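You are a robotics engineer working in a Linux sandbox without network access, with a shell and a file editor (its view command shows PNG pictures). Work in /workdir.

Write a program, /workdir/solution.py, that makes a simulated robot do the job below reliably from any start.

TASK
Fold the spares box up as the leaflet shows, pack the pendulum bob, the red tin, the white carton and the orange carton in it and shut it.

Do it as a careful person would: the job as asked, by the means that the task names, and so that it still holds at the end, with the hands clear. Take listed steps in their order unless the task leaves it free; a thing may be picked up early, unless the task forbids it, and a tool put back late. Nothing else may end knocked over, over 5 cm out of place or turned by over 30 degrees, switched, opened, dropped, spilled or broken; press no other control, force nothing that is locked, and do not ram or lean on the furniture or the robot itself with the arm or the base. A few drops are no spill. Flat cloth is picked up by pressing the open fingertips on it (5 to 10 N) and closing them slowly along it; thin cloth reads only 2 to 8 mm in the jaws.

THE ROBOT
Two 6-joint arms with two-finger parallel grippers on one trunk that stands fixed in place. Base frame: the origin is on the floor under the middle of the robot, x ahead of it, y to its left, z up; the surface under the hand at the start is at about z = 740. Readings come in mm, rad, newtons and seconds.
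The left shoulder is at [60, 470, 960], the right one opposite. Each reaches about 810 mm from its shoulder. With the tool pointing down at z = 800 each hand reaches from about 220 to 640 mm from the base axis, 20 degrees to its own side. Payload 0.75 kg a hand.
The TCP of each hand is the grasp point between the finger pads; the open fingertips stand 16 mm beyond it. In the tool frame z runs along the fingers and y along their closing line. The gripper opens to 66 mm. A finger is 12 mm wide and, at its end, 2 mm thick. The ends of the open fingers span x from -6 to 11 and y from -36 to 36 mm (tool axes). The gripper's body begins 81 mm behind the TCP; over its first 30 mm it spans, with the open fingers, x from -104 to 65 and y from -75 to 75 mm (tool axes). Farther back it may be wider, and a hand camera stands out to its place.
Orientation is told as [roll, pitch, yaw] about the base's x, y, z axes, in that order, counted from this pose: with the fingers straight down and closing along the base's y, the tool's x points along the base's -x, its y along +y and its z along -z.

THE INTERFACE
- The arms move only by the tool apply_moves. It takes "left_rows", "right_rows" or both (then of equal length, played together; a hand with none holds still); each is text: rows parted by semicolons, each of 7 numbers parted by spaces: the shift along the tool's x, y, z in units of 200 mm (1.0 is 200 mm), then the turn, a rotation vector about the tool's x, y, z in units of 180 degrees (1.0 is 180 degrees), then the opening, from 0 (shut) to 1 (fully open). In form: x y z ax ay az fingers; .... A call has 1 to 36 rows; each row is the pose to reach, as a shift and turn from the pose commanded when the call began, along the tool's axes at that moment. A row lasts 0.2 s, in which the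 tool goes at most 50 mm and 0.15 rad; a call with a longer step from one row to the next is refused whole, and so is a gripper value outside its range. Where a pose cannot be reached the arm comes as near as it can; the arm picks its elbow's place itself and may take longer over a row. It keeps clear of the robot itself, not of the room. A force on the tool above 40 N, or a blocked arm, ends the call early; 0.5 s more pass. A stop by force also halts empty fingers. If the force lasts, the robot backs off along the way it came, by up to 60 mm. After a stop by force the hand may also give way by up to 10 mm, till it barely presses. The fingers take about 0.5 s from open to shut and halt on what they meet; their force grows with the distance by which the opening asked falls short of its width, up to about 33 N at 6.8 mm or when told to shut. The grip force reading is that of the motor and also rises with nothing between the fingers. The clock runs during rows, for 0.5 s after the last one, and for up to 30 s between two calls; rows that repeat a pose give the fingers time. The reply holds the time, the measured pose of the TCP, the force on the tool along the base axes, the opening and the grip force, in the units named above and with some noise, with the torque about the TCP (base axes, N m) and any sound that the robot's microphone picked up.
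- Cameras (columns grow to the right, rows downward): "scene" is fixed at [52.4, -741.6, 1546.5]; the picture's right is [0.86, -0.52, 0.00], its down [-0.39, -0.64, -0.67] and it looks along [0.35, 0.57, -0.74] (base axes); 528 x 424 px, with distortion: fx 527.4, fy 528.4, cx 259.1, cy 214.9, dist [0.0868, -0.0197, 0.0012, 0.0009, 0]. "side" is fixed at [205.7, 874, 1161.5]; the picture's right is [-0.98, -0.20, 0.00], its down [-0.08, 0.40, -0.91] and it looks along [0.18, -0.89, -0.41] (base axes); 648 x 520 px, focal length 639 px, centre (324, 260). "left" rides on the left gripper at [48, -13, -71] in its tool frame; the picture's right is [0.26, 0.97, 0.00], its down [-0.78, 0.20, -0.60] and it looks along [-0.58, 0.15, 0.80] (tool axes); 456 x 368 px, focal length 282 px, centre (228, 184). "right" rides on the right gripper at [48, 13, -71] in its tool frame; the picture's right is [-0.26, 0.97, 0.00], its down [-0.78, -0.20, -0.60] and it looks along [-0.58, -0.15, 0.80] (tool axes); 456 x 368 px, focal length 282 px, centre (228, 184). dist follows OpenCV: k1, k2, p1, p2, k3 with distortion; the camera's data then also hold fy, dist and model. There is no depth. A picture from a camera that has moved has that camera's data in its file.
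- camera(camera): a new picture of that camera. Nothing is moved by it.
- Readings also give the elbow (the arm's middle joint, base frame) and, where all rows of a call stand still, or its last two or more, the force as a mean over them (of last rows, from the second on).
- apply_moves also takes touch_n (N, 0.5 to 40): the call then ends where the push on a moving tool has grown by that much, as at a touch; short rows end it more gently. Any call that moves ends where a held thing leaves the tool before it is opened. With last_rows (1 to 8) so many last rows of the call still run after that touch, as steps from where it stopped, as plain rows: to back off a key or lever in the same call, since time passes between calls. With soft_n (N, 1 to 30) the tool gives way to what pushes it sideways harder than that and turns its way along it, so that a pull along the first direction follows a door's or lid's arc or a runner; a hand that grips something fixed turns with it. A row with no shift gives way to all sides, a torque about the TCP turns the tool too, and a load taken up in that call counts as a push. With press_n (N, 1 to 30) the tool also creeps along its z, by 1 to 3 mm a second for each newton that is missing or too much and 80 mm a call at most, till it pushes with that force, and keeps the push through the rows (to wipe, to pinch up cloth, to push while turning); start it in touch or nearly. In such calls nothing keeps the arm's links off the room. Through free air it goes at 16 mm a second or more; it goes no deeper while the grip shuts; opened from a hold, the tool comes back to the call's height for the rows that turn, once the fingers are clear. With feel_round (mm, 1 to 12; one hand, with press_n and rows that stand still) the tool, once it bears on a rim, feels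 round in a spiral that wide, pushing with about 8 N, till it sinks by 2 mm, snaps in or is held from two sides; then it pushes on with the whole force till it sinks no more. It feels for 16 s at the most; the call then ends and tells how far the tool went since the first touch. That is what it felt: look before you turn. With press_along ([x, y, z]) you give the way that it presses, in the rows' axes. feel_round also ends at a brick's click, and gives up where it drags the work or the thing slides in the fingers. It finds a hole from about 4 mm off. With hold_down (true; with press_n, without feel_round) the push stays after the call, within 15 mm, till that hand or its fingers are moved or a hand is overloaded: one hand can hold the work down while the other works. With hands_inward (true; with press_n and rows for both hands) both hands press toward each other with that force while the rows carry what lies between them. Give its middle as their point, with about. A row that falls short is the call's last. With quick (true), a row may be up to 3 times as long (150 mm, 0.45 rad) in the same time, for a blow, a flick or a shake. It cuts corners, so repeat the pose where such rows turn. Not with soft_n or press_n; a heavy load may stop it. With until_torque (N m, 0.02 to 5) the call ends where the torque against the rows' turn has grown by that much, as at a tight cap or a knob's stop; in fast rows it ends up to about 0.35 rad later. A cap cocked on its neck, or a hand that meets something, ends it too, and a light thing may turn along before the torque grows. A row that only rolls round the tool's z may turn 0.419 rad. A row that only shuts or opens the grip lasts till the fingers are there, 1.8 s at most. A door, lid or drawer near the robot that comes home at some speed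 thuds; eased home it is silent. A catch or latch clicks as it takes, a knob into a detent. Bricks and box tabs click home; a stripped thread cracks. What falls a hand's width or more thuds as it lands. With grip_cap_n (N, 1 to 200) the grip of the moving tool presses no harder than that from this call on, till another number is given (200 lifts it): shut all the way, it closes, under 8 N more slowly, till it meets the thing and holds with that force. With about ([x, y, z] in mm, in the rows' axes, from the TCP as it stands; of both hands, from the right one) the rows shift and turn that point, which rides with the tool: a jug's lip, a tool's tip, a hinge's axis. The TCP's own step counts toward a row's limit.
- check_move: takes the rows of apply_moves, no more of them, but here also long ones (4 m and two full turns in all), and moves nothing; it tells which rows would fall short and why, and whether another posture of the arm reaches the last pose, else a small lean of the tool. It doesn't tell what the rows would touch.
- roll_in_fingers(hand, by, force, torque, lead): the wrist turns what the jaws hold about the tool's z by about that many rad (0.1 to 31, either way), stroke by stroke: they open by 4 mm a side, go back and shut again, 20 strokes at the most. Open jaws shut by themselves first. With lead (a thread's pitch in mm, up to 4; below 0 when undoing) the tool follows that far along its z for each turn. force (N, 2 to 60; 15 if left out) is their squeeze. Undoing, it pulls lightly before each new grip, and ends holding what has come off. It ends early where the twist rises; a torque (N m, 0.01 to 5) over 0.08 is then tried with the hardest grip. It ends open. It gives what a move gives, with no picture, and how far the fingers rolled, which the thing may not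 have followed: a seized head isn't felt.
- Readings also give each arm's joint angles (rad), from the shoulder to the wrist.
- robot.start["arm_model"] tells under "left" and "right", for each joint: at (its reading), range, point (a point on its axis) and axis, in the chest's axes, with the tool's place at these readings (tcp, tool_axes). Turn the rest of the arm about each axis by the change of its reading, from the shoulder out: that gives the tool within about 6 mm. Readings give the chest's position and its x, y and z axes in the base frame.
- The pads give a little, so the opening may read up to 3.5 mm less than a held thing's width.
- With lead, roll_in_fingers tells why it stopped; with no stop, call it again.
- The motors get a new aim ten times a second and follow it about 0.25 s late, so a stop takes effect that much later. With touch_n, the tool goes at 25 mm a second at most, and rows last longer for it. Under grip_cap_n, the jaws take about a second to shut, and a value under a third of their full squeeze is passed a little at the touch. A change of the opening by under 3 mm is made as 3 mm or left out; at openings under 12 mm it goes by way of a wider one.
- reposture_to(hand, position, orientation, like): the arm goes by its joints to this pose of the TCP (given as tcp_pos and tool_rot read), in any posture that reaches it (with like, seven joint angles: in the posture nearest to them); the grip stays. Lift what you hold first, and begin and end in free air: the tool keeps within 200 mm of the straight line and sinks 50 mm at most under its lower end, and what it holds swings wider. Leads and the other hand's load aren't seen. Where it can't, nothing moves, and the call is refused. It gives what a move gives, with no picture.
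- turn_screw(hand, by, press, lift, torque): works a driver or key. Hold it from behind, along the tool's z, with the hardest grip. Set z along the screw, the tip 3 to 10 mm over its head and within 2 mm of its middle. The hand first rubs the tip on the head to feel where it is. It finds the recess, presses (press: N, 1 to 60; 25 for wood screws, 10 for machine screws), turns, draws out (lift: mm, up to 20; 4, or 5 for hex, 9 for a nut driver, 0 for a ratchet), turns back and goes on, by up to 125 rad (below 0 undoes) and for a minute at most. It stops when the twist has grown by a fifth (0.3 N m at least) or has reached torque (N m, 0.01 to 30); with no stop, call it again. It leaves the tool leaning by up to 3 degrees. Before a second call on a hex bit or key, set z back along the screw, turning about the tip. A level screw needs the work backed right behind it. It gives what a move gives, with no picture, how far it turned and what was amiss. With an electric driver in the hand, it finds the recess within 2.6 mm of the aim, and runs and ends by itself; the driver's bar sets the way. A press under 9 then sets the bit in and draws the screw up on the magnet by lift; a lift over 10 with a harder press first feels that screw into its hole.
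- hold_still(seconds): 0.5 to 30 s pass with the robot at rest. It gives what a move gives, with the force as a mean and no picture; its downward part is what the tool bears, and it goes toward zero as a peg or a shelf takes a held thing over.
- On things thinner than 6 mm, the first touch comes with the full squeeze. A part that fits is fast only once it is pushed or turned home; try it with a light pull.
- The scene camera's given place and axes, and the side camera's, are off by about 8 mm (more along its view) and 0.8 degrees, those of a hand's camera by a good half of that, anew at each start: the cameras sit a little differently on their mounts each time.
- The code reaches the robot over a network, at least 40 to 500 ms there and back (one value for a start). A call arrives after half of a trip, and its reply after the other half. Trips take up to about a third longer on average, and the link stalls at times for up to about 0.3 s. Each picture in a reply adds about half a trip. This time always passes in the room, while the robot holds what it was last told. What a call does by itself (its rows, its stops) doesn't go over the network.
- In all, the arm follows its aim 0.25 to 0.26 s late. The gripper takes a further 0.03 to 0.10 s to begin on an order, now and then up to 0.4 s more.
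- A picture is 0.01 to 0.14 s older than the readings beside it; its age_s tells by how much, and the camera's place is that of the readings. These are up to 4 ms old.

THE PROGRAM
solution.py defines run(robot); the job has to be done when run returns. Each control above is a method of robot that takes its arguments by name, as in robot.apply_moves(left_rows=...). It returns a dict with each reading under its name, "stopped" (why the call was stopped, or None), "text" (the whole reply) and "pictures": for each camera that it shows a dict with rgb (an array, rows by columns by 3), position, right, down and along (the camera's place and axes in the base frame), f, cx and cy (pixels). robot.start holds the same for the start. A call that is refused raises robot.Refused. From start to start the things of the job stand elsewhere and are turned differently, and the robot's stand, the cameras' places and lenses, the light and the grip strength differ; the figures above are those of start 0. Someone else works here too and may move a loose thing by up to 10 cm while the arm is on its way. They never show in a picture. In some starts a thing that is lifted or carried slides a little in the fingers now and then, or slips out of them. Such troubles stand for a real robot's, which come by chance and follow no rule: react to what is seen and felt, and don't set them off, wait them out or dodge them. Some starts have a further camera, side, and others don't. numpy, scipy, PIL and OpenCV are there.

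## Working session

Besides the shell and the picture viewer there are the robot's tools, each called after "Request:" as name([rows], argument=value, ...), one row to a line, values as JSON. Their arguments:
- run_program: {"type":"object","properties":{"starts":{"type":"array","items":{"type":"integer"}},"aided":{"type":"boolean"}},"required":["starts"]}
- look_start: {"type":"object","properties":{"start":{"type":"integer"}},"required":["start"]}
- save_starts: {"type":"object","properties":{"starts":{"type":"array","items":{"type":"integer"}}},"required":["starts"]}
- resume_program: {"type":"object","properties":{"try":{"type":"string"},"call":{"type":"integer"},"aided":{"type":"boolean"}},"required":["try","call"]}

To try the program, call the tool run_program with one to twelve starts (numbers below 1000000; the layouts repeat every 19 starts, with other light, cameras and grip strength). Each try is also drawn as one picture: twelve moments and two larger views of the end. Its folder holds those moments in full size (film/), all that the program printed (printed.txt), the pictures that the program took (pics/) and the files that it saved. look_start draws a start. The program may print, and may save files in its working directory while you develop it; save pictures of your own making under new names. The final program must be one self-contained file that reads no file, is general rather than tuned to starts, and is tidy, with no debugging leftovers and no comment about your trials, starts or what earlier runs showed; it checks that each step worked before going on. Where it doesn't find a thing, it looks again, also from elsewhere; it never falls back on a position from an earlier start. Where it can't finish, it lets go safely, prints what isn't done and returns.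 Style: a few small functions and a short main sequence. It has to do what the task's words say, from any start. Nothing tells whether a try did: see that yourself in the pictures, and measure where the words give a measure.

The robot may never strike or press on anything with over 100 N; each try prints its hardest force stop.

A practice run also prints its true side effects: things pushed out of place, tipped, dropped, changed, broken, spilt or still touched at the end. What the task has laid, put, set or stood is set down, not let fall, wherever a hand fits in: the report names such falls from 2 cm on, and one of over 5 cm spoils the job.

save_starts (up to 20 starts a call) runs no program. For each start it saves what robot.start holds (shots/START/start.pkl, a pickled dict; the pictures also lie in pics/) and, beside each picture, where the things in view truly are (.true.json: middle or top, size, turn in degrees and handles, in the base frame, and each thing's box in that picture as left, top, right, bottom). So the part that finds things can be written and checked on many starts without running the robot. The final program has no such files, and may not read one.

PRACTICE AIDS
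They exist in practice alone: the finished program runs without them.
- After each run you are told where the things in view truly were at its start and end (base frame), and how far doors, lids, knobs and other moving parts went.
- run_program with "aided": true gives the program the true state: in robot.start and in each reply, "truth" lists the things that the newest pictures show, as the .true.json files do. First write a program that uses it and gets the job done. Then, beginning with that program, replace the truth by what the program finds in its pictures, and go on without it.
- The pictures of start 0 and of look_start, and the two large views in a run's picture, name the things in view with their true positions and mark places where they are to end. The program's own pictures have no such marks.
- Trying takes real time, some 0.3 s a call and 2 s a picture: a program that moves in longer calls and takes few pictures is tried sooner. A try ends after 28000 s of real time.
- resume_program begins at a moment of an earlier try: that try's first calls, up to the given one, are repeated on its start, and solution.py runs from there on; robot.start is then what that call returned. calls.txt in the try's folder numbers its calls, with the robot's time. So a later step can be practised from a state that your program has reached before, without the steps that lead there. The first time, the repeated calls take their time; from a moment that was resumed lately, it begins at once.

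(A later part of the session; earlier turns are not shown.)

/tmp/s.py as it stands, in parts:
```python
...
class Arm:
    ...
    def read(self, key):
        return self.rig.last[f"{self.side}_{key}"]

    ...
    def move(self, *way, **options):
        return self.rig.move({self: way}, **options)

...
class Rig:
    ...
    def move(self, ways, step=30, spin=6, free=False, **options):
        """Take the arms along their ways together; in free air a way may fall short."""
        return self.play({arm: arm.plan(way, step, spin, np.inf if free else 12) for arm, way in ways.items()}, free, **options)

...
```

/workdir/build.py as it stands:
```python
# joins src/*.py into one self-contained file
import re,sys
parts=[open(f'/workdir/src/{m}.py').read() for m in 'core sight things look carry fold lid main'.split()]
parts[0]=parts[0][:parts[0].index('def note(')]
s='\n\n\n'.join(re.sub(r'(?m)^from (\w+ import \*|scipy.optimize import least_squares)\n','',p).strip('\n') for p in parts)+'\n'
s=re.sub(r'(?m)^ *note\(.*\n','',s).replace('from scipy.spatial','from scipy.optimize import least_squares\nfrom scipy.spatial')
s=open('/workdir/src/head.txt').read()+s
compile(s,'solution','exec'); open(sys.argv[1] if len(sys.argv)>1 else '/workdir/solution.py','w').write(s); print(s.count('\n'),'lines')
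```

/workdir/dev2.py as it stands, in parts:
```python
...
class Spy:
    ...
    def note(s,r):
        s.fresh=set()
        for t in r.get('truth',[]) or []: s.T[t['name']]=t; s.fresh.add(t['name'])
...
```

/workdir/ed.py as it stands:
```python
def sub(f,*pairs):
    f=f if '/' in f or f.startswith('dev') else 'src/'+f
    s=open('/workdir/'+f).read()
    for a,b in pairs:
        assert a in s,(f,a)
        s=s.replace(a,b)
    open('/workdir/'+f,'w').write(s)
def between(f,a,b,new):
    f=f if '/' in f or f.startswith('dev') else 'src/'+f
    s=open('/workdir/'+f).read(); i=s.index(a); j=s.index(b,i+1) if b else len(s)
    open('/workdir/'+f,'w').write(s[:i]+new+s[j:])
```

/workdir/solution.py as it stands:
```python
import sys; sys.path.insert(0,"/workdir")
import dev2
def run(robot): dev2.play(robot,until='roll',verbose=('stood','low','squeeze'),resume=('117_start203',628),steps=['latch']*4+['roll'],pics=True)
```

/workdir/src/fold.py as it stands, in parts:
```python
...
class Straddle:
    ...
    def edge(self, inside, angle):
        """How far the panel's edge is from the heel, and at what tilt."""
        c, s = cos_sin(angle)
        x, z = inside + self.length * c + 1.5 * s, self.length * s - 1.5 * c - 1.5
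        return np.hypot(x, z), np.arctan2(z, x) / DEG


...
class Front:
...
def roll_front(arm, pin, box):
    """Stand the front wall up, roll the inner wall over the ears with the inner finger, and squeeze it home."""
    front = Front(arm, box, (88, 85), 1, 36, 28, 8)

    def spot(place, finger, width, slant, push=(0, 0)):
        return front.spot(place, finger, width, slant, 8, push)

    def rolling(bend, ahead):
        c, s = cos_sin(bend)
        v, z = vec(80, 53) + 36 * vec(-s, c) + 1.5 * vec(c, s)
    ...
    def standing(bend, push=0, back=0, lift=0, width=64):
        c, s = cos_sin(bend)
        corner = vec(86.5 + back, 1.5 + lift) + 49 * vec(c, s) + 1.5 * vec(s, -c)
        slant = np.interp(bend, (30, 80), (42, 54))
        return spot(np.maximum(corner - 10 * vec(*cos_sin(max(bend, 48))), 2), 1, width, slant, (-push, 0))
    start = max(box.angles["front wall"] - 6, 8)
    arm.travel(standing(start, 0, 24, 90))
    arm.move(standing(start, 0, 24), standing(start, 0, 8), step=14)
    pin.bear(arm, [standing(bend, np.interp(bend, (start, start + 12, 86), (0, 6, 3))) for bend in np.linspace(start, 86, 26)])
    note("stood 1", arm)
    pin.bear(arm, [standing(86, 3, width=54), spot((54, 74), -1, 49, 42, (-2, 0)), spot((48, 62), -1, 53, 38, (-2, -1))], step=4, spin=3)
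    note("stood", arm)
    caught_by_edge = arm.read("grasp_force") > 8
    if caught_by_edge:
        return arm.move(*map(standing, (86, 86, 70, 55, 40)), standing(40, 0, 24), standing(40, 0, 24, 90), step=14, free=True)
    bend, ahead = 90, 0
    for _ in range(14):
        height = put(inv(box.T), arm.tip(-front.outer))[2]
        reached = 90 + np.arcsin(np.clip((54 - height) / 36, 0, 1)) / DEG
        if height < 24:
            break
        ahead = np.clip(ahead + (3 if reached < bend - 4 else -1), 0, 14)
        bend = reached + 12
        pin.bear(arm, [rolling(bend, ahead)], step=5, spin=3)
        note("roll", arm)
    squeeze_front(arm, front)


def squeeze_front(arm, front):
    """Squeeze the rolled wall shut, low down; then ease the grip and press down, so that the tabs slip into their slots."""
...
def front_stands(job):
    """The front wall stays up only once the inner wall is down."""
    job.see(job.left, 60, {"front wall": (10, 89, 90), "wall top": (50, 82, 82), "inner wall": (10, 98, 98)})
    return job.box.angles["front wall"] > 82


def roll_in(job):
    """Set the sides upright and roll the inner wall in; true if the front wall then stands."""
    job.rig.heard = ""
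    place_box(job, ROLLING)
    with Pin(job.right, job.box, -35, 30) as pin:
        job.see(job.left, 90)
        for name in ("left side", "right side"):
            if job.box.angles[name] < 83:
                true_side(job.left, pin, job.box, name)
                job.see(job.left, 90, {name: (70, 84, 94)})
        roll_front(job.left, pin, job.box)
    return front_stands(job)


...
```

View /workdir/v/a.png

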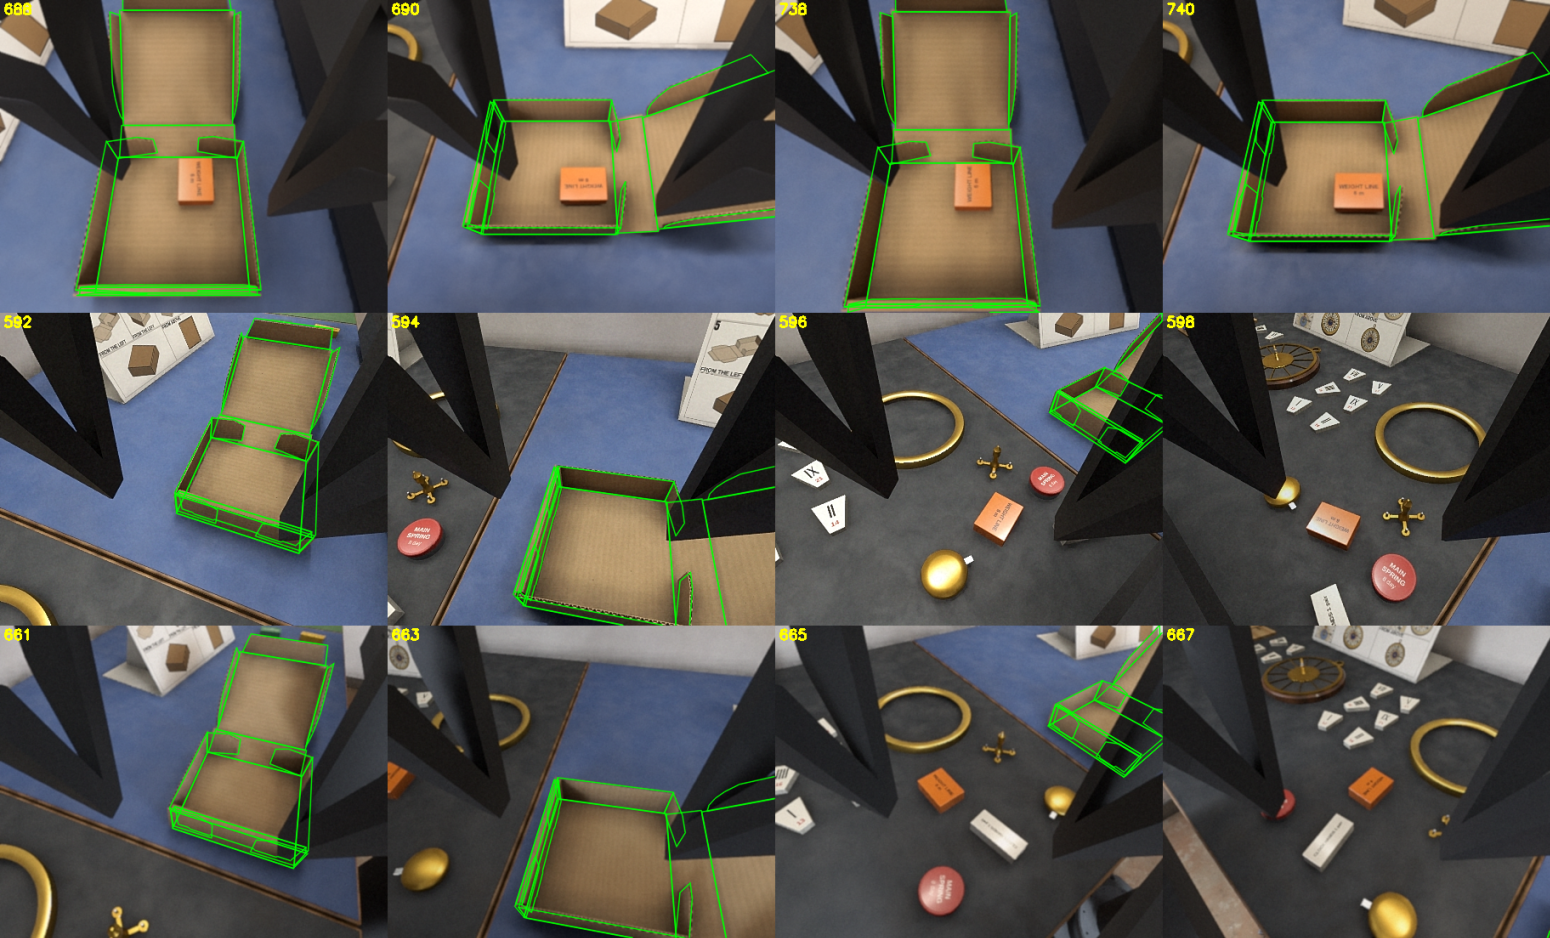

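```bash
cd /workdir && python3 - <<'E'
import ed
ed.sub('fold.py',
('''    caught_by_edge = arm.read("grasp_force") > 8
    if caught_by_edge:
        return arm.move(*map(standing, (86, 86, 70, 55, 40)), standing(40, 0, 24), standing(40, 0, 24, 90), step=14, free=True)
''','''    if arm.read("grasp_force") > 8:
        arm.move(*map(standing, (86, 86, 70, 55, 40)), standing(40, 0, 24), standing(40, 0, 24, 90), step=14, free=True)
        return False
'''),
('''    note("stood 1", arm)\n''',''),
('''        note("roll", arm)
    squeeze_front(arm, front)
''','''        note("roll", arm)
    squeeze_front(arm, front)
    return True
'''),
('''with the inner finger, and squeeze it home."""''','''with the inner finger, and squeeze it home; false if that finger catches its edge."""'''),
('''        roll_front(job.left, pin, job.box)
    return front_stands(job)''','''        rolled = roll_front(job.left, pin, job.box)
    if not rolled:
        job.see(job.left, 90, {"front wall": (10, 36, 48)})
    return rolled and front_stands(job)'''))
E
cat src/lid.py; python3 build.py && cp solution.py old/solution_123.py && wc -l solution.py && python3 -m pyflakes solution.py 2>&1 | head
```

```text
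from fold import *

TIPPING = [(14, 0), (28, 0), (42, 0), (56, 0), (70, 0), (84, 0), (92, 0), (92, 6), (84, 0), (70, 0), (56, 0), (42, 0), (28, 0), (14, 0), (0, 0)]


def raise_lid(job):
    """Tip the box onto its back and forward again, which leaves the back wall and the lid raised."""
    for _ in range(4):
        place_box(job, FRONT)
        with Hold(job.right, job.box, "front wall", -5) as hold:
            for tilt, press in TIPPING:
                job.right.move(hold.spot(tilt=tilt, press=press), spin=4)
                note(f"tipped {tilt} {press}", job.right)
            job.know(job.box.bent({"back wall": 30, "lid": 12}))
        job.see(job.right, -120, {"back wall": (0, 30, 52), "lid": (0, 12, 32)})
        if job.box.angles["back wall"] + job.box.angles["lid"] > 28:
            return
    raise Stuck("the lid could not be raised")


def twist_tab(arm, box, name, point, aslant, goal, rise):
    """Grip a wing or the flap at a point and twist it far round, so that it springs back square; the lid is let rise meanwhile."""
    start = box.angles[name]

    def spot(bend, width, back=0, lift=0):
        up = rise * max(bend, 0) / goal
        T = box.bent({name: bend, "back wall": box.angles["back wall"] + up, "lid": box.angles["lid"] + 0.7 * up}).frames()[name]
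        pointing = T[:3, :3] @ turn(Z, slant) @ Y
        return hand(put(T, (*point, CARD / 2)) - back * pointing + Z * lift, aimed(flip * T[:3, 2], pointing), width / GAP)
    for slant, flip in product(aslant * vec(1, 0.7, 1.3, 0.4, 0), (1, -1)):
        way = [spot(bend, 0) for bend in np.linspace(start, goal, 24)]
        if arm.reaches(spot(start, 40, 40, 40), spot(start, 40, 40), *way):
            break
    arm.travel(spot(start, 40, 40, 40), spot(start, 40, 40))
    arm.move(spot(start, 40), *[spot(start, 0)] * 4, step=14)
    note("grip", arm)
    end = start
    if 0.8 < arm.width < 6:
        arm.move(*way, spin=7.5)
        note("twisted", arm)
        arm.rig.robot.hold_still(seconds=30)
        end = 0.55 * goal - 3
        arm.move(*[spot(bend, 0) for bend in np.linspace(goal - 7, end, 10)], spin=7.5)
    arm.move(*[spot(end, 26)] * 2, spin=7.5)
    arm.move(spot(end, 26, 50), free=True)


TABS = {"left lid wing": ((365, -55), (114, -268), 15, 165, 23), "right lid wing": ((385, -55), (-114, -268), -20, 165, 0),
        "lid flap": ((372, -55), (20, -324), -25, 142, -1.7)}


def fold_tabs(job):
    """Fold the lid's wings and flap, and draw the box to where it is packed."""
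    lid = {"back wall": (0, 28, 52), "lid": (0, 13, 32)}
    with Hold(job.left, job.box, "front wall", 20) as hold:
        for name, (place, point, aslant, goal, rise) in TABS.items():
            square = 0.55 * goal
            job.know(Box(hold.drag(place), job.box.angles))
            job.see(job.right, -200)
            for _ in range(3):
                if job.box.angles[name] < square - 12:
                    twist_tab(job.right, job.box, name, point, aslant, goal, rise)
                    job.see(job.right, -200, {name: (-10, square, 110), **lid})
            if job.box.angles[name] < square - 12:
                raise Stuck(f"the {name} is not folded")
        job.right.rest()
        job.know(Box(hold.drag(PACKING), job.box.angles))
    job.see(job.left, 0)


class Lid:
    """Spots at which the right hand pushes the lid and the left one steadies the box or tucks the flap in."""

    def __init__(self, job):
        self.box, self.u, self.v = job.box, job.box.along(1, 0, 0), job.box.along(0, 1, 0)
        self.flip = min((1, -1), key=lambda flip: job.left.strain(hand(self.box.at(0, 84, 48), aimed(flip * self.v, lean(-self.v, 45)), 0)))

    def push(self, wall, lid, along, pitch, force=0, clear=0):
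        """Two fingertips on the lid's back, so far along it, with the back wall and the lid at these angles."""
        T = self.box.bent({"back wall": wall, "lid": lid}).frames()["lid"]
        R = max((aimed(flip * self.u, lean(self.v, 90 - pitch)) for flip in (1, -1)), key=lambda axes: axes[2, 0])
        return hand(put(T, (0, -135.7 - along, -4 - clear)), R, 0.3, 0, T[:3, 2] * force)

    def steady(self, back=0, push=(0, 0)):
        """The fingers astride the front wall's outer edge."""
        R = aimed(self.flip * self.v, turn(Z, 15) @ lean(-self.v, 45))
        return hand(self.box.at(0, 83.5, 47.5) - back * R[:, 2], R, 11 / GAP, 0, self.box.along(0, *push))

    def tuck(self, lid, flap, force=0, clear=0):
        """A fingertip on the flap's face."""
        T = self.box.bent({"back wall": 90, "lid": lid, "lid flap": flap}).frames()["lid flap"]
        return hand(put(T, (0, -322.7, -clear)), aimed(self.flip * self.v, lean(-self.v, 36)), 0, -self.flip, -self.v * force)


def steady_box(arm, lid):
    arm.travel(lid.steady(60), stay=True)
    arm.move(lid.steady(10), lid.steady(), lid.steady(0, (0, -6)), lid.steady(0, (-2, -10)), step=10)
    note("steady", arm)


def come_behind(arm, lid, spot):
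    """Bring the pushing hand to a Spot from behind the lid."""
    arm.travel(spot._replace(T=frame(-70 * lid.v + 15 * Z) @ spot.T))
    arm.move(spot, step=14)


def prop_lid(job, more):
    """Push the lid far over by its end, so that it stays steep enough for the hand to get at its hinge."""
    left, right, lid = job.left, job.right, Lid(job)
    start, goal = vec(job.box.angles["back wall"], job.box.angles["lid"]), vec(78 + more, 52 + more / 2)

    def spot(share, clear=0):
        wall, top = start + share * (goal - start)
        return lid.push(wall, top, 122, max((wall + top) / 2 - 15, 20), 1.5 * (clear == 0), clear)
    steady_box(left, lid)
    come_behind(right, lid, spot(0, 12))
    right.move(*[spot(share) for share in np.linspace(0, 1, 12)], step=10)
    note("push far", right)
    job.rig.robot.hold_still(seconds=30)
    right.move(*[spot(share, 2) for share in np.linspace(1, 0.3, 8)], spot(0.15, 20), step=10)
    right.move(spot(0, 20)._replace(T=frame(-70 * lid.v + 15 * Z) @ spot(0, 20).T), free=True)
    left.move(lid.steady(), lid.steady(18), lid.steady(60), step=10, free=True)
    job.know(job.box.bent({"back wall": 45, "lid": 35}))
    left.rest()


def shut_lid(job):
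    """Push the back wall up, then the lid over, steering the flap inside the front wall; false if the lid does not go down."""
    left, right, lid = job.left, job.right, Lid(job)
    wall, top = job.box.angles["back wall"], job.box.angles["lid"]
    steady_box(left, lid)
    come_behind(right, lid, lid.push(wall, top, 26, np.clip(wall + top - 40, 28, 36), clear=12))
    for way in [push for push in PUSHES if push[0] > wall + 8]:
        right.move(lid.push(*way), step=8)
        note(f"push {way[:3]}", right)
    left.move(lid.steady(), lid.steady(18), step=10)
    job.rig.move({right: [lid.push(90, 68, 92, 60, 3)], left: [lid.tuck(68, 80, 0, 20)]}, step=4)
    left.move(lid.tuck(68, 80), lid.tuck(68, 108, 4), step=4)
    note("tuck", left)
    job.rig.move({right: [lid.push(90, angle, 92, 60, 4) for angle in (71, 74, 77, 80)], left: [lid.tuck(angle, 108, 4) for angle in (71, 74, 77, 80)]},
                 step=4)
    note("tucked", left)
    left.move(lid.tuck(78, 90, 0, 30), raised(lid.tuck(78, 90, 0, 60), TABLE + 130), step=8, free=True)
    right.move(lid.push(90, 86, 92, 60, 5), step=4)
    for force in range(5, 26, 4):
        right.move(lid.push(90, 90, 92, 60, force), step=4)
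        note("pressed", right)
        height = right.tip()[2] - TABLE
        if height < 51.5 or height > 66 and force > 5:
            break
    job.rig.robot.hold_still(seconds=10)
    right.move(lid.push(90, 90, 92, 60), lid.push(90, 90, 92, 60, 0, 10), step=4)
    right.move(lid.push(90, 90, 92, 60, 0, 90), free=True)
    left.rest()
    return height < 58


PUSHES = [(58, 36, 24, 36, 2), (75, 34, 20, 38, 4), (90, 36, 20, 42, 6), (90, 44, 24, 45, 6), (90, 50, 42, 50, 5), (90, 58, 55, 55, 4),
          (90, 58, 75, 58, 3), (90, 60, 95, 60, 3), (90, 62, 92, 60, 3)]


def shut(job):
    def slope():
        return job.box.angles["back wall"] + job.box.angles["lid"]
    job.see(job.right, -100)
    for attempt in range(6):
        if slope() < 64:
            prop_lid(job, min(5 * attempt, 10))
            job.see(job.right, -100, {"back wall": (10, 40, 64), "lid": (10, 30, 64)})
            continue
        down = shut_lid(job)
        job.see(job.right, 0, {"back wall": (20, 88 if down else 52, 90), "lid": (20, 92 if down else 54, 95)})
        if down and slope() > 165:
            return job.right.rest()
    raise Stuck("the lid is not shut")
1635 lines
1635 solution.py
python3.13: No module named pyflakes
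```

Request:
run_program(starts=[228,229,230,231,232,233,234,235,236,237,238,239])

```text
start 228: the program ran to its end; ended at 2184 s after 802 calls; force stops 0; side effects: none; picture: runs/123_start228/film.png
truly, at the start (base frame, mm): spares box middle [402.0, -218.0, 741.0], turned -168.0 degrees; pendulum bob middle [257.0, 120.0, 749.0], turned -18.0 degrees; spares box inside top [402.0, -220.0, 743.0], turned -168.0 degrees; red tin middle [537.0, -63.0, 749.0], turned -157.0 degrees; white carton middle [275.0, 397.0, 749.0], turned 56.0 degrees; orange carton middle [395.0, 53.0, 750.0], turned -81.0 degrees; spares box right front ear middle [269.0, -132.0, 741.0], turned to -0.0 degrees (shut 90.0, open 0.0); spares box front wall middle [378.0, -109.0, 741.0], turned to -0.0 degrees (shut 90.0, open 0.0); spares box wall top middle [372.0, -82.0, 741.0], turned to -0.0 degrees (shut 90.0, open 0.0); spares box inner wall middle [366.0, -55.0, 741.0], turned to 0.0 degrees (shut 90.0, open 0.0); spares box right side middle [293.0, -242.0, 741.0], turned to 0.0 degrees (shut 90.0, open 0.0); spares box left front ear middle [486.0, -85.0, 741.0], turned to -0.0 degrees (shut 90.0, open 0.0); spares box left side middle [510.0, -194.0, 741.0], turned to 0.0 degrees (shut 90.0, open 0.0); pendulum spider middle [402.0, 330.0, 765.0], turned -92.0 degrees; spares box right back ear middle [317.0, -350.0, 741.0], turned to 0.0 degrees (shut 90.0, open 0.0); spares box back wall middle [425.0, -327.0, 741.0], turned to -0.0 degrees (shut 90.0, open 0.0)
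truly, at the end (base frame, mm): spares box middle [365.0, 50.0, 741.0], turned -180.0 degrees; pendulum bob middle [331.0, 79.0, 752.0], turned -159.0 degrees; spares box inside top [365.0, 49.0, 743.0], turned -180.0 degrees; red tin middle [396.0, 90.0, 752.0], turned -108.0 degrees; white carton middle [405.0, 12.0, 752.0], turned -90.0 degrees; orange carton middle [329.0, 6.0, 753.0], turned -90.0 degrees; pendulum spider middle [412.0, 335.0, 765.0], turned -71.0 degrees; yellow carton middle [260.0, -635.0, 750.0], turned -10.0 degrees; green carton middle [400.0, -640.0, 749.0], turned 7.0 degrees; hour two tile middle [460.0, 570.0, 745.0], turned -95.0 degrees; spares box wall top middle [364.0, 134.0, 791.0], turned to 87.1 degrees (shut 90.0, open 0.0); gilt bezel ring middle [570.0, 395.0, 748.0], turned -90.0 degrees; spares box right front ear middle [307.0, 133.0, 766.0], turned to 89.6 degrees (shut 90.0, open 0.0); spares box front wall middle [364.0, 137.0, 766.0], turned to 89.4 degrees (shut 90.0, open 0.0); spares box inner wall middle [364.0, 130.0, 767.0], turned to 92.0 degrees (shut 90.0, open 0.0); spares box lid flap middle [364.0, 125.0, 770.0], turned to 87.0 degrees (shut 90.0, open 0.0)
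truly, parts that move: spares box right front ear turns from 90 (shut) to 0 (open) degrees: -0 at the start, -5.3 to 152.8 on the way, 89.6 at the end; spares box front wall turns from 90 (shut) to 0 (open) degrees: -0 at the start, -0.3 to 91.4 on the way, 89.4 at the end; spares box wall top turns from 90 (shut) to 0 (open) degrees: -0 at the start, -0.3 to 107.4 on the way, 87.1 at the end; spares box inner wall turns from 90 (shut) to 0 (open) degrees: 0 at the start, 0 to 107.8 on the way, 92 at the end; spares box right side turns from 90 (shut) to 0 (open) degrees: 0 at the start, 0 to 137.1 on the way, 89.5 at the end; spares box left front ear turns from 90 (shut) to 0 (open) degrees: -0 at the start, -7.1 to 160.5 on the way, 89.6 at the end; spares box left side turns from 90 (shut) to 0 (open) degrees: 0 at the start, 0 to 138 on the way, 89.5 at the end; spares box right back ear turns from 90 (shut) to 0 (open) degrees: 0 at the start, -5.3 to 151.9 on the way, 89.4 at the end
The box is folded, packed and shut.

start 229: the program ran to its end; ended at 2362 s after 936 calls; force stops 0; side effects: none; picture: runs/123_start229/film.png
truly, at the start (base frame, mm): spares box middle [284.0, -177.0, 741.0], turned 170.0 degrees; pendulum bob middle [260.0, 118.0, 749.0], turned 139.0 degrees; spares box inside top [284.0, -179.0, 743.0], turned 170.0 degrees; red tin middle [515.0, 25.0, 749.0], turned 68.0 degrees; white carton middle [407.0, 439.0, 749.0], turned -94.0 degrees; orange carton middle [442.0, 173.0, 750.0], turned 11.0 degrees; spares box left side middle [393.0, -197.0, 741.0], turned to 0.0 degrees (shut 90.0, open 0.0); spares box left front ear middle [413.0, -86.0, 741.0], turned to -0.0 degrees (shut 90.0, open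 0.0); spares box front wall middle [303.0, -68.0, 741.0], turned to -0.0 degrees (shut 90.0, open 0.0); spares box wall top middle [308.0, -40.0, 741.0], turned to -0.0 degrees (shut 90.0, open 0.0); spares box inner wall middle [313.0, -13.0, 741.0], turned to -0.0 degrees (shut 90.0, open 0.0); spares box left back ear middle [374.0, -306.0, 741.0], turned to 0.0 degrees (shut 90.0, open 0.0); spares box back wall middle [264.0, -287.0, 741.0], turned to -0.0 degrees (shut 90.0, open 0.0); spares box right side middle [174.0, -158.0, 741.0], turned to 0.0 degrees (shut 90.0, open 0.0); spares box right front ear middle [194.0, -47.0, 741.0], turned to -0.0 degrees (shut 90.0, open 0.0); pendulum spider middle [402.0, 330.0, 765.0], turned -92.0 degrees
truly, at the end (base frame, mm): spares box middle [408.0, 85.0, 741.0], turned 179.0 degrees; pendulum bob middle [376.0, 126.0, 752.0], turned -179.0 degrees; spares box inside top [408.0, 83.0, 743.0], turned 179.0 degrees; red tin middle [447.0, 123.0, 752.0], turned 52.0 degrees; white carton middle [449.0, 56.0, 752.0], turned -90.0 degrees; orange carton middle [376.0, 41.0, 753.0], turned -90.0 degrees; spares box lid flap middle [407.0, -6.0, 942.0], turned to 85.2 degrees (shut 90.0, open 0.0); spares box lid middle [406.0, -30.0, 860.0], turned to 44.6 degrees (shut 90.0, open 0.0); spares box right lid wing middle [324.0, -9.0, 862.0], turned to 87.7 degrees (shut 90.0, open 0.0); spares box left lid wing middle [489.0, -12.0, 862.0], turned to 87.7 degrees (shut 90.0, open 0.0); spares box right back ear middle [348.0, 1.0, 766.0], turned to 86.6 degrees (shut 90.0, open 0.0); spares box back wall middle [406.0, -18.0, 760.0], turned to 48.2 degrees (shut 90.0, open 0.0); spares box left back ear middle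 [466.0, -1.0, 766.0], turned to 86.6 degrees (shut 90.0, open 0.0); pendulum spider middle [402.0, 330.0, 765.0], turned -92.0 degrees; spares box right side middle [321.0, 87.0, 766.0], turned to 89.7 degrees (shut 90.0, open 0.0); spares box left side middle [495.0, 84.0, 766.0], turned to 89.7 degrees (shut 90.0, open 0.0)
truly, parts that move: spares box left side turns from 90 (shut) to 0 (open) degrees: 0 at the start, 0 to 139.1 on the way, 89.7 at the end; spares box left front ear turns from 90 (shut) to 0 (open) degrees: -0 at the start, -9.5 to 156.4 on the way, 89.6 at the end; spares box front wall turns from 90 (shut) to 0 (open) degrees: -0 at the start, -0.3 to 90.6 on the way, 89.4 at the end; spares box wall top turns from 90 (shut) to 0 (open) degrees: -0 at the start, -1 to 105.9 on the way, 94.2 at the end; spares box inner wall turns from 90 (shut) to 0 (open) degrees: -0 at the start, -0 to 109.5 on the way, 85 at the end; spares box left back ear turns from 90 (shut) to 0 (open) degrees: 0 at the start, -9.5 to 153.3 on the way, 86.6 at the end; spares box back wall turns from 90 (shut) to 0 (open) degrees: -0 at the start, -0.6 to 90.6 on the way, 48.2 at the end; spares box right side turns from 90 (shut) to 0 (open) degrees: 0 at the start, 0 to 139.4 on the way, 89.7 at the end
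Stopped, as the lid is not shut. Not done: shut

start 230: the program ran to its end; ended at 2182 s after 922 calls; force stops 0; side effects: none; picture: runs/123_start230/film.png
truly, at the start (base frame, mm): spares box middle [366.0, -196.0, 741.0], turned 145.0 degrees; pendulum bob middle [309.0, 168.0, 749.0], turned -81.0 degrees; spares box inside top [365.0, -198.0, 743.0], turned 145.0 degrees; red tin middle [414.0, 107.0, 749.0], turned -20.0 degrees; white carton middle [368.0, 372.0, 749.0], turned 79.0 degrees; orange carton middle [664.0, 173.0, 750.0], turned -105.0 degrees; spares box right side middle [275.0, -133.0, 741.0], turned to 0.0 degrees (shut 90.0, open 0.0); spares box right front ear middle [339.0, -41.0, 741.0], turned to -0.0 degrees (shut 90.0, open 0.0); spares box right back ear middle [212.0, -224.0, 741.0], turned to 0.0 degrees (shut 90.0, open 0.0); spares box front wall middle [429.0, -105.0, 741.0], turned to -0.0 degrees (shut 90.0, open 0.0); spares box wall top middle [445.0, -82.0, 741.0], turned to -0.0 degrees (shut 90.0, open 0.0); spares box back wall middle [303.0, -288.0, 741.0], turned to -0.0 degrees (shut 90.0, open 0.0); spares box inner wall middle [461.0, -59.0, 741.0], turned to -0.0 degrees (shut 90.0, open 0.0); pendulum spider middle [452.0, 380.0, 765.0], turned -92.0 degrees; spares box left side middle [457.0, -260.0, 741.0], turned to 0.0 degrees (shut 90.0, open 0.0); spares box right lid wing middle [157.0, -320.0, 741.0], turned to 0.0 degrees (shut 90.0, open 0.0)
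truly, at the end (base frame, mm): spares box middle [369.0, 49.0, 741.0], turned -177.0 degrees; pendulum bob middle [334.0, 77.0, 752.0], turned 180.0 degrees; spares box inside top [369.0, 47.0, 743.0], turned -177.0 degrees; red tin middle [400.0, 84.0, 752.0], turned -36.0 degrees; white carton middle [414.0, 17.0, 752.0], turned 94.0 degrees; orange carton middle [337.0, 5.0, 753.0], turned -87.0 degrees; yellow carton middle [310.0, -585.0, 750.0], turned -10.0 degrees; pendulum spider middle [452.0, 380.0, 765.0], turned -92.0 degrees; green carton middle [450.0, -590.0, 749.0], turned 7.0 degrees; spares box wall top middle [365.0, 132.0, 790.0], turned to 91.4 degrees (shut 90.0, open 0.0); spares box front wall middle [364.0, 135.0, 766.0], turned to 89.4 degrees (shut 90.0, open 0.0); spares box right front ear middle [307.0, 129.0, 766.0], turned to 89.6 degrees (shut 90.0, open 0.0); spares box inner wall middle [365.0, 128.0, 766.0], turned to 87.7 degrees (shut 90.0, open 0.0); spares box lid flap middle [365.0, 124.0, 764.0], turned to 85.1 degrees (shut 90.0, open 0.0); spares box left front ear middle [422.0, 135.0, 766.0], turned to 89.6 degrees (shut 90.0, open 0.0); hour two tile middle [510.0, 620.0, 745.0], turned -95.0 degrees
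truly, parts that move: spares box right side turns from 90 (shut) to 0 (open) degrees: 0 at the start, 0 to 136 on the way, 89.6 at the end; spares box right front ear turns from 90 (shut) to 0 (open) degrees: -0 at the start, -3.1 to 152.2 on the way, 89.6 at the end; spares box right back ear turns from 90 (shut) to 0 (open) degrees: 0 at the start, -3.1 to 152.2 on the way, 89.4 at the end; spares box front wall turns from 90 (shut) to 0 (open) degrees: -0 at the start, -0.9 to 90.8 on the way, 89.4 at the end; spares box wall top turns from 90 (shut) to 0 (open) degrees: -0 at the start, -0.3 to 113.2 on the way, 91.4 at the end; spares box back wall turns from 90 (shut) to 0 (open) degrees: -0 at the start, -0.2 to 90.5 on the way, 87.5 at the end; spares box inner wall turns from 90 (shut) to 0 (open) degrees: -0 at the start, -0 to 109.3 on the way, 87.7 at the end; spares box left side turns from 90 (shut) to 0 (open) degrees: 0 at the start, 0 to 138.3 on the way, 89.6 at the end
The box is folded, packed and shut.

start 231: the program ran to its end; ended at 2196 s after 812 calls; force stops 0; side effects: none; picture: runs/123_start231/film.png
truly, at the start (base frame, mm): spares box middle [390.0, -163.0, 741.0], turned 164.0 degrees; pendulum bob middle [472.0, 149.0, 749.0], turned -8.0 degrees; spares box inside top [390.0, -165.0, 743.0], turned 164.0 degrees; red tin middle [422.0, 54.0, 749.0], turned -123.0 degrees; white carton middle [388.0, 319.0, 749.0], turned -88.0 degrees; orange carton middle [637.0, 106.0, 750.0], turned -164.0 degrees; spares box right side middle [283.0, -133.0, 741.0], turned to 0.0 degrees (shut 90.0, open 0.0); spares box right front ear middle [314.0, -25.0, 741.0], turned to -0.0 degrees (shut 90.0,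 open 0.0); spares box front wall middle [421.0, -56.0, 741.0], turned to -0.0 degrees (shut 90.0, open 0.0); pendulum spider middle [452.0, 330.0, 765.0], turned -92.0 degrees; spares box wall top middle [428.0, -30.0, 741.0], turned to -0.0 degrees (shut 90.0, open 0.0); spares box inner wall middle [436.0, -3.0, 741.0], turned to 0.0 degrees (shut 90.0, open 0.0); spares box right back ear middle [253.0, -240.0, 741.0], turned to 0.0 degrees (shut 90.0, open 0.0); spares box back wall middle [360.0, -271.0, 741.0], turned to -0.0 degrees (shut 90.0, open 0.0); spares box left side middle [497.0, -194.0, 741.0], turned to 0.0 degrees (shut 90.0, open 0.0); spares box left front ear middle [528.0, -86.0, 741.0], turned to -0.0 degrees (shut 90.0, open 0.0)
truly, at the end (base frame, mm): spares box middle [365.0, 49.0, 741.0], turned -178.0 degrees; pendulum bob middle [331.0, 90.0, 752.0], turned 3.0 degrees; spares box inside top [365.0, 48.0, 743.0], turned -178.0 degrees; red tin middle [396.0, 87.0, 752.0], turned -117.0 degrees; white carton middle [408.0, 19.0, 752.0], turned -87.0 degrees; orange carton middle [338.0, 1.0, 753.0], turned 92.0 degrees; yellow carton middle [310.0, -635.0, 750.0], turned -10.0 degrees; pendulum spider middle [452.0, 330.0, 765.0], turned -92.0 degrees; green carton middle [450.0, -640.0, 749.0], turned 7.0 degrees; spares box wall top middle [363.0, 133.0, 790.0], turned to 91.2 degrees (shut 90.0, open 0.0); spares box front wall middle [362.0, 136.0, 766.0], turned to 89.4 degrees (shut 90.0, open 0.0); spares box right front ear middle [305.0, 131.0, 766.0], turned to 89.6 degrees (shut 90.0, open 0.0); spares box inner wall middle [363.0, 129.0, 766.0], turned to 88.0 degrees (shut 90.0, open 0.0); hour two tile middle [510.0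, 570.0, 745.0], turned -95.0 degrees; spares box lid flap middle [363.0, 125.0, 764.0], turned to 85.1 degrees (shut 90.0, open 0.0); spares box left front ear middle [420.0, 135.0, 766.0], turned to 89.6 degrees (shut 90.0, open 0.0)
truly, parts that move: spares box right side turns from 90 (shut) to 0 (open) degrees: 0 at the start, 0 to 137.9 on the way, 89.6 at the end; spares box right front ear turns from 90 (shut) to 0 (open) degrees: -0 at the start, -6.9 to 151.4 on the way, 89.6 at the end; spares box front wall turns from 90 (shut) to 0 (open) degrees: -0 at the start, -0.5 to 90.8 on the way, 89.4 at the end; spares box wall top turns from 90 (shut) to 0 (open) degrees: -0 at the start, -0.2 to 108.4 on the way, 91.2 at the end; spares box inner wall turns from 90 (shut) to 0 (open) degrees: 0 at the start, 0 to 107.7 on the way, 88 at the end; spares box right back ear turns from 90 (shut) to 0 (open) degrees: 0 at the start, -6.9 to 149.8 on the way, 89.4 at the end; spares box back wall turns from 90 (shut) to 0 (open) degrees: -0 at the start, -0.3 to 90.5 on the way, 87.5 at the end; spares box left side turns from 90 (shut) to 0 (open) degrees: 0 at the start, 0 to 139.4 on the way, 89.6 at the end
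The box is folded, packed and shut.

start 232: the program ran to its end; ended at 2172 s after 773 calls; force stops 0; side effects: none; picture: runs/123_start232/film.png
truly, at the start (base frame, mm): spares box middle [392.0, -188.0, 741.0], turned 166.0 degrees; pendulum bob middle [412.0, 52.0, 749.0], turned -23.0 degrees; spares box inside top [392.0, -190.0, 743.0], turned 166.0 degrees; red tin middle [299.0, 163.0, 749.0], turned 131.0 degrees; white carton middle [269.0, 313.0, 749.0], turned 23.0 degrees; orange carton middle [610.0, 190.0, 750.0], turned -41.0 degrees; spares box front wall middle [419.0, -80.0, 741.0], turned to -0.0 degrees (shut 90.0, open 0.0); spares box wall top middle [425.0, -53.0, 741.0], turned to -0.0 degrees (shut 90.0, open 0.0); spares box right side middle [284.0, -162.0, 741.0], turned to 0.0 degrees (shut 90.0, open 0.0); spares box right front ear middle [311.0, -53.0, 741.0], turned to -0.0 degrees (shut 90.0, open 0.0); spares box inner wall middle [432.0, -27.0, 741.0], turned to 0.0 degrees (shut 90.0, open 0.0); spares box left side middle [500.0, -215.0, 741.0], turned to 0.0 degrees (shut 90.0, open 0.0); spares box left front ear middle [527.0, -105.0, 741.0], turned to -0.0 degrees (shut 90.0, open 0.0); spares box back wall middle [366.0, -296.0, 741.0], turned to -0.0 degrees (shut 90.0, open 0.0); spares box right back ear middle [258.0, -270.0, 741.0], turned to 0.0 degrees (shut 90.0, open 0.0); spares box left back ear middle [474.0, -322.0, 741.0], turned to 0.0 degrees (shut 90.0, open 0.0)
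truly, at the end (base frame, mm): spares box middle [367.0, 36.0, 741.0], turned 179.0 degrees; pendulum bob middle [336.0, 75.0, 752.0], turned -6.0 degrees; spares box inside top [367.0, 34.0, 743.0], turned 179.0 degrees; red tin middle [404.0, 76.0, 752.0], turned 138.0 degrees; white carton middle [413.0, 3.0, 752.0], turned -92.0 degrees; orange carton middle [336.0, -4.0, 753.0], turned -91.0 degrees; pendulum spider middle [402.0, 330.0, 765.0], turned -92.0 degrees; yellow carton middle [260.0, -635.0, 750.0], turned -10.0 degrees; green carton middle [400.0, -640.0, 749.0], turned 7.0 degrees; hour two tile middle [460.0, 570.0, 745.0], turned -95.0 degrees; gilt bezel ring middle [570.0, 395.0, 748.0], turned -90.0 degrees; spares box wall top middle [369.0, 120.0, 791.0], turned to 88.3 degrees (shut 90.0, open 0.0); spares box right front ear middle [311.0, 120.0, 766.0], turned to 89.6 degrees (shut 90.0, open 0.0); spares box front wall middle [369.0, 123.0, 766.0], turned to 89.4 degrees (shut 90.0, open 0.0); spares box inner wall middle [369.0, 116.0, 767.0], turned to 90.9 degrees (shut 90.0, open 0.0); spares box lid flap middle [369.0, 111.0, 769.0], turned to 86.6 degrees (shut 90.0, open 0.0)
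truly, parts that move: spares box front wall turns from 90 (shut) to 0 (open) degrees: -0 at the start, -0.2 to 90.6 on the way, 89.4 at the end; spares box wall top turns from 90 (shut) to 0 (open) degrees: -0 at the start, -0 to 106.7 on the way, 88.3 at the end; spares box right side turns from 90 (shut) to 0 (open) degrees: 0 at the start, 0 to 138.6 on the way, 89.6 at the end; spares box right front ear turns from 90 (shut) to 0 (open) degrees: -0 at the start, -8.4 to 150.1 on the way, 89.6 at the end; spares box inner wall turns from 90 (shut) to 0 (open) degrees: 0 at the start, 0 to 109 on the way, 90.9 at the end; spares box left side turns from 90 (shut) to 0 (open) degrees: 0 at the start, 0 to 139.5 on the way, 89.6 at the end; spares box left front ear turns from 90 (shut) to 0 (open) degrees: -0 at the start, -10.4 to 153.3 on the way, 89.6 at the end; spares box back wall turns from 90 (shut) to 0 (open) degrees: -0 at the start, -0.3 to 90.6 on the way, 87.4 at the end
The box is folded, packed and shut.

start 233: the program ran to its end; ended at 2246 s after 802 calls; force stops 0; side effects: none; picture: runs/123_start233/film.png
truly, at the start (base frame, mm): spares box middle [405.0, -245.0, 741.0], turned 160.0 degrees; pendulum bob middle [571.0, 120.0, 749.0], turned 107.0 degrees; spares box inside top [405.0, -247.0, 743.0], turned 160.0 degrees; red tin middle [412.0, 6.0, 749.0], turned 73.0 degrees; white carton middle [255.0, 393.0, 749.0], turned 94.0 degrees; orange carton middle [501.0, 25.0, 750.0], turned -166.0 degrees; spares box right front ear middle [338.0, -102.0, 741.0], turned to -0.0 degrees (shut 90.0, open 0.0); spares box right side middle [300.0, -208.0, 741.0], turned to 0.0 degrees (shut 90.0, open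 0.0); pendulum spider middle [452.0, 280.0, 765.0], turned -92.0 degrees; spares box front wall middle [442.0, -140.0, 741.0], turned to -0.0 degrees (shut 90.0, open 0.0); spares box wall top middle [452.0, -114.0, 741.0], turned to -0.0 degrees (shut 90.0, open 0.0); spares box inner wall middle [461.0, -88.0, 741.0], turned to 0.0 degrees (shut 90.0, open 0.0); spares box right back ear middle [264.0, -312.0, 741.0], turned to 0.0 degrees (shut 90.0, open 0.0); spares box back wall middle [368.0, -350.0, 741.0], turned to -0.0 degrees (shut 90.0, open 0.0); spares box left front ear middle [547.0, -176.0, 741.0], turned to -0.0 degrees (shut 90.0, open 0.0); spares box left side middle [510.0, -282.0, 741.0], turned to 0.0 degrees (shut 90.0, open 0.0)
truly, at the end (base frame, mm): spares box middle [378.0, 38.0, 741.0], turned -180.0 degrees; pendulum bob middle [343.0, 69.0, 752.0], turned 3.0 degrees; spares box inside top [378.0, 37.0, 743.0], turned -180.0 degrees; red tin middle [411.0, 78.0, 752.0], turned 87.0 degrees; white carton middle [418.0, 8.0, 752.0], turned 91.0 degrees; orange carton middle [347.0, -3.0, 753.0], turned 91.0 degrees; yellow carton middle [310.0, -685.0, 750.0], turned -10.0 degrees; pendulum spider middle [452.0, 280.0, 765.0], turned -92.0 degrees; green carton middle [450.0, -690.0, 749.0], turned 7.0 degrees; hour two tile middle [510.0, 520.0, 745.0], turned -95.0 degrees; spares box wall top middle [377.0, 122.0, 791.0], turned to 89.0 degrees (shut 90.0, open 0.0); spares box right front ear middle [320.0, 121.0, 766.0], turned to 89.6 degrees (shut 90.0, open 0.0); spares box front wall middle [377.0, 125.0, 766.0], turned to 89.4 degrees (shut 90.0, open 0.0); spares box lid flap middle [377.0, 114.0, 775.0], turned to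 88.2 degrees (shut 90.0, open 0.0); spares box inner wall middle [377.0, 118.0, 766.0], turned to 90.1 degrees (shut 90.0, open 0.0); hour one tile middle [510.0, 605.0, 745.0], turned -71.0 degrees
truly, parts that move: spares box right front ear turns from 90 (shut) to 0 (open) degrees: -0 at the start, -12.2 to 151.6 on the way, 89.6 at the end; spares box right side turns from 90 (shut) to 0 (open) degrees: 0 at the start, 0 to 140.4 on the way, 89.6 at the end; spares box front wall turns from 90 (shut) to 0 (open) degrees: -0 at the start, -0.5 to 90.7 on the way, 89.4 at the end; spares box wall top turns from 90 (shut) to 0 (open) degrees: -0 at the start, -0.1 to 108.6 on the way, 89 at the end; spares box inner wall turns from 90 (shut) to 0 (open) degrees: 0 at the start, 0 to 107.8 on the way, 90.1 at the end; spares box right back ear turns from 90 (shut) to 0 (open) degrees: 0 at the start, -12.2 to 151 on the way, 89.4 at the end; spares box back wall turns from 90 (shut) to 0 (open) degrees: -0 at the start, -0.3 to 90.6 on the way, 87.3 at the end; spares box left front ear turns from 90 (shut) to 0 (open) degrees: -0 at the start, -9.6 to 159.7 on the way, 89.6 at the end
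The box is folded, packed and shut.

start 234: the program ran to its end; ended at 2102 s after 838 calls; force stops 0; side effects: none; picture: runs/123_start234/film.png
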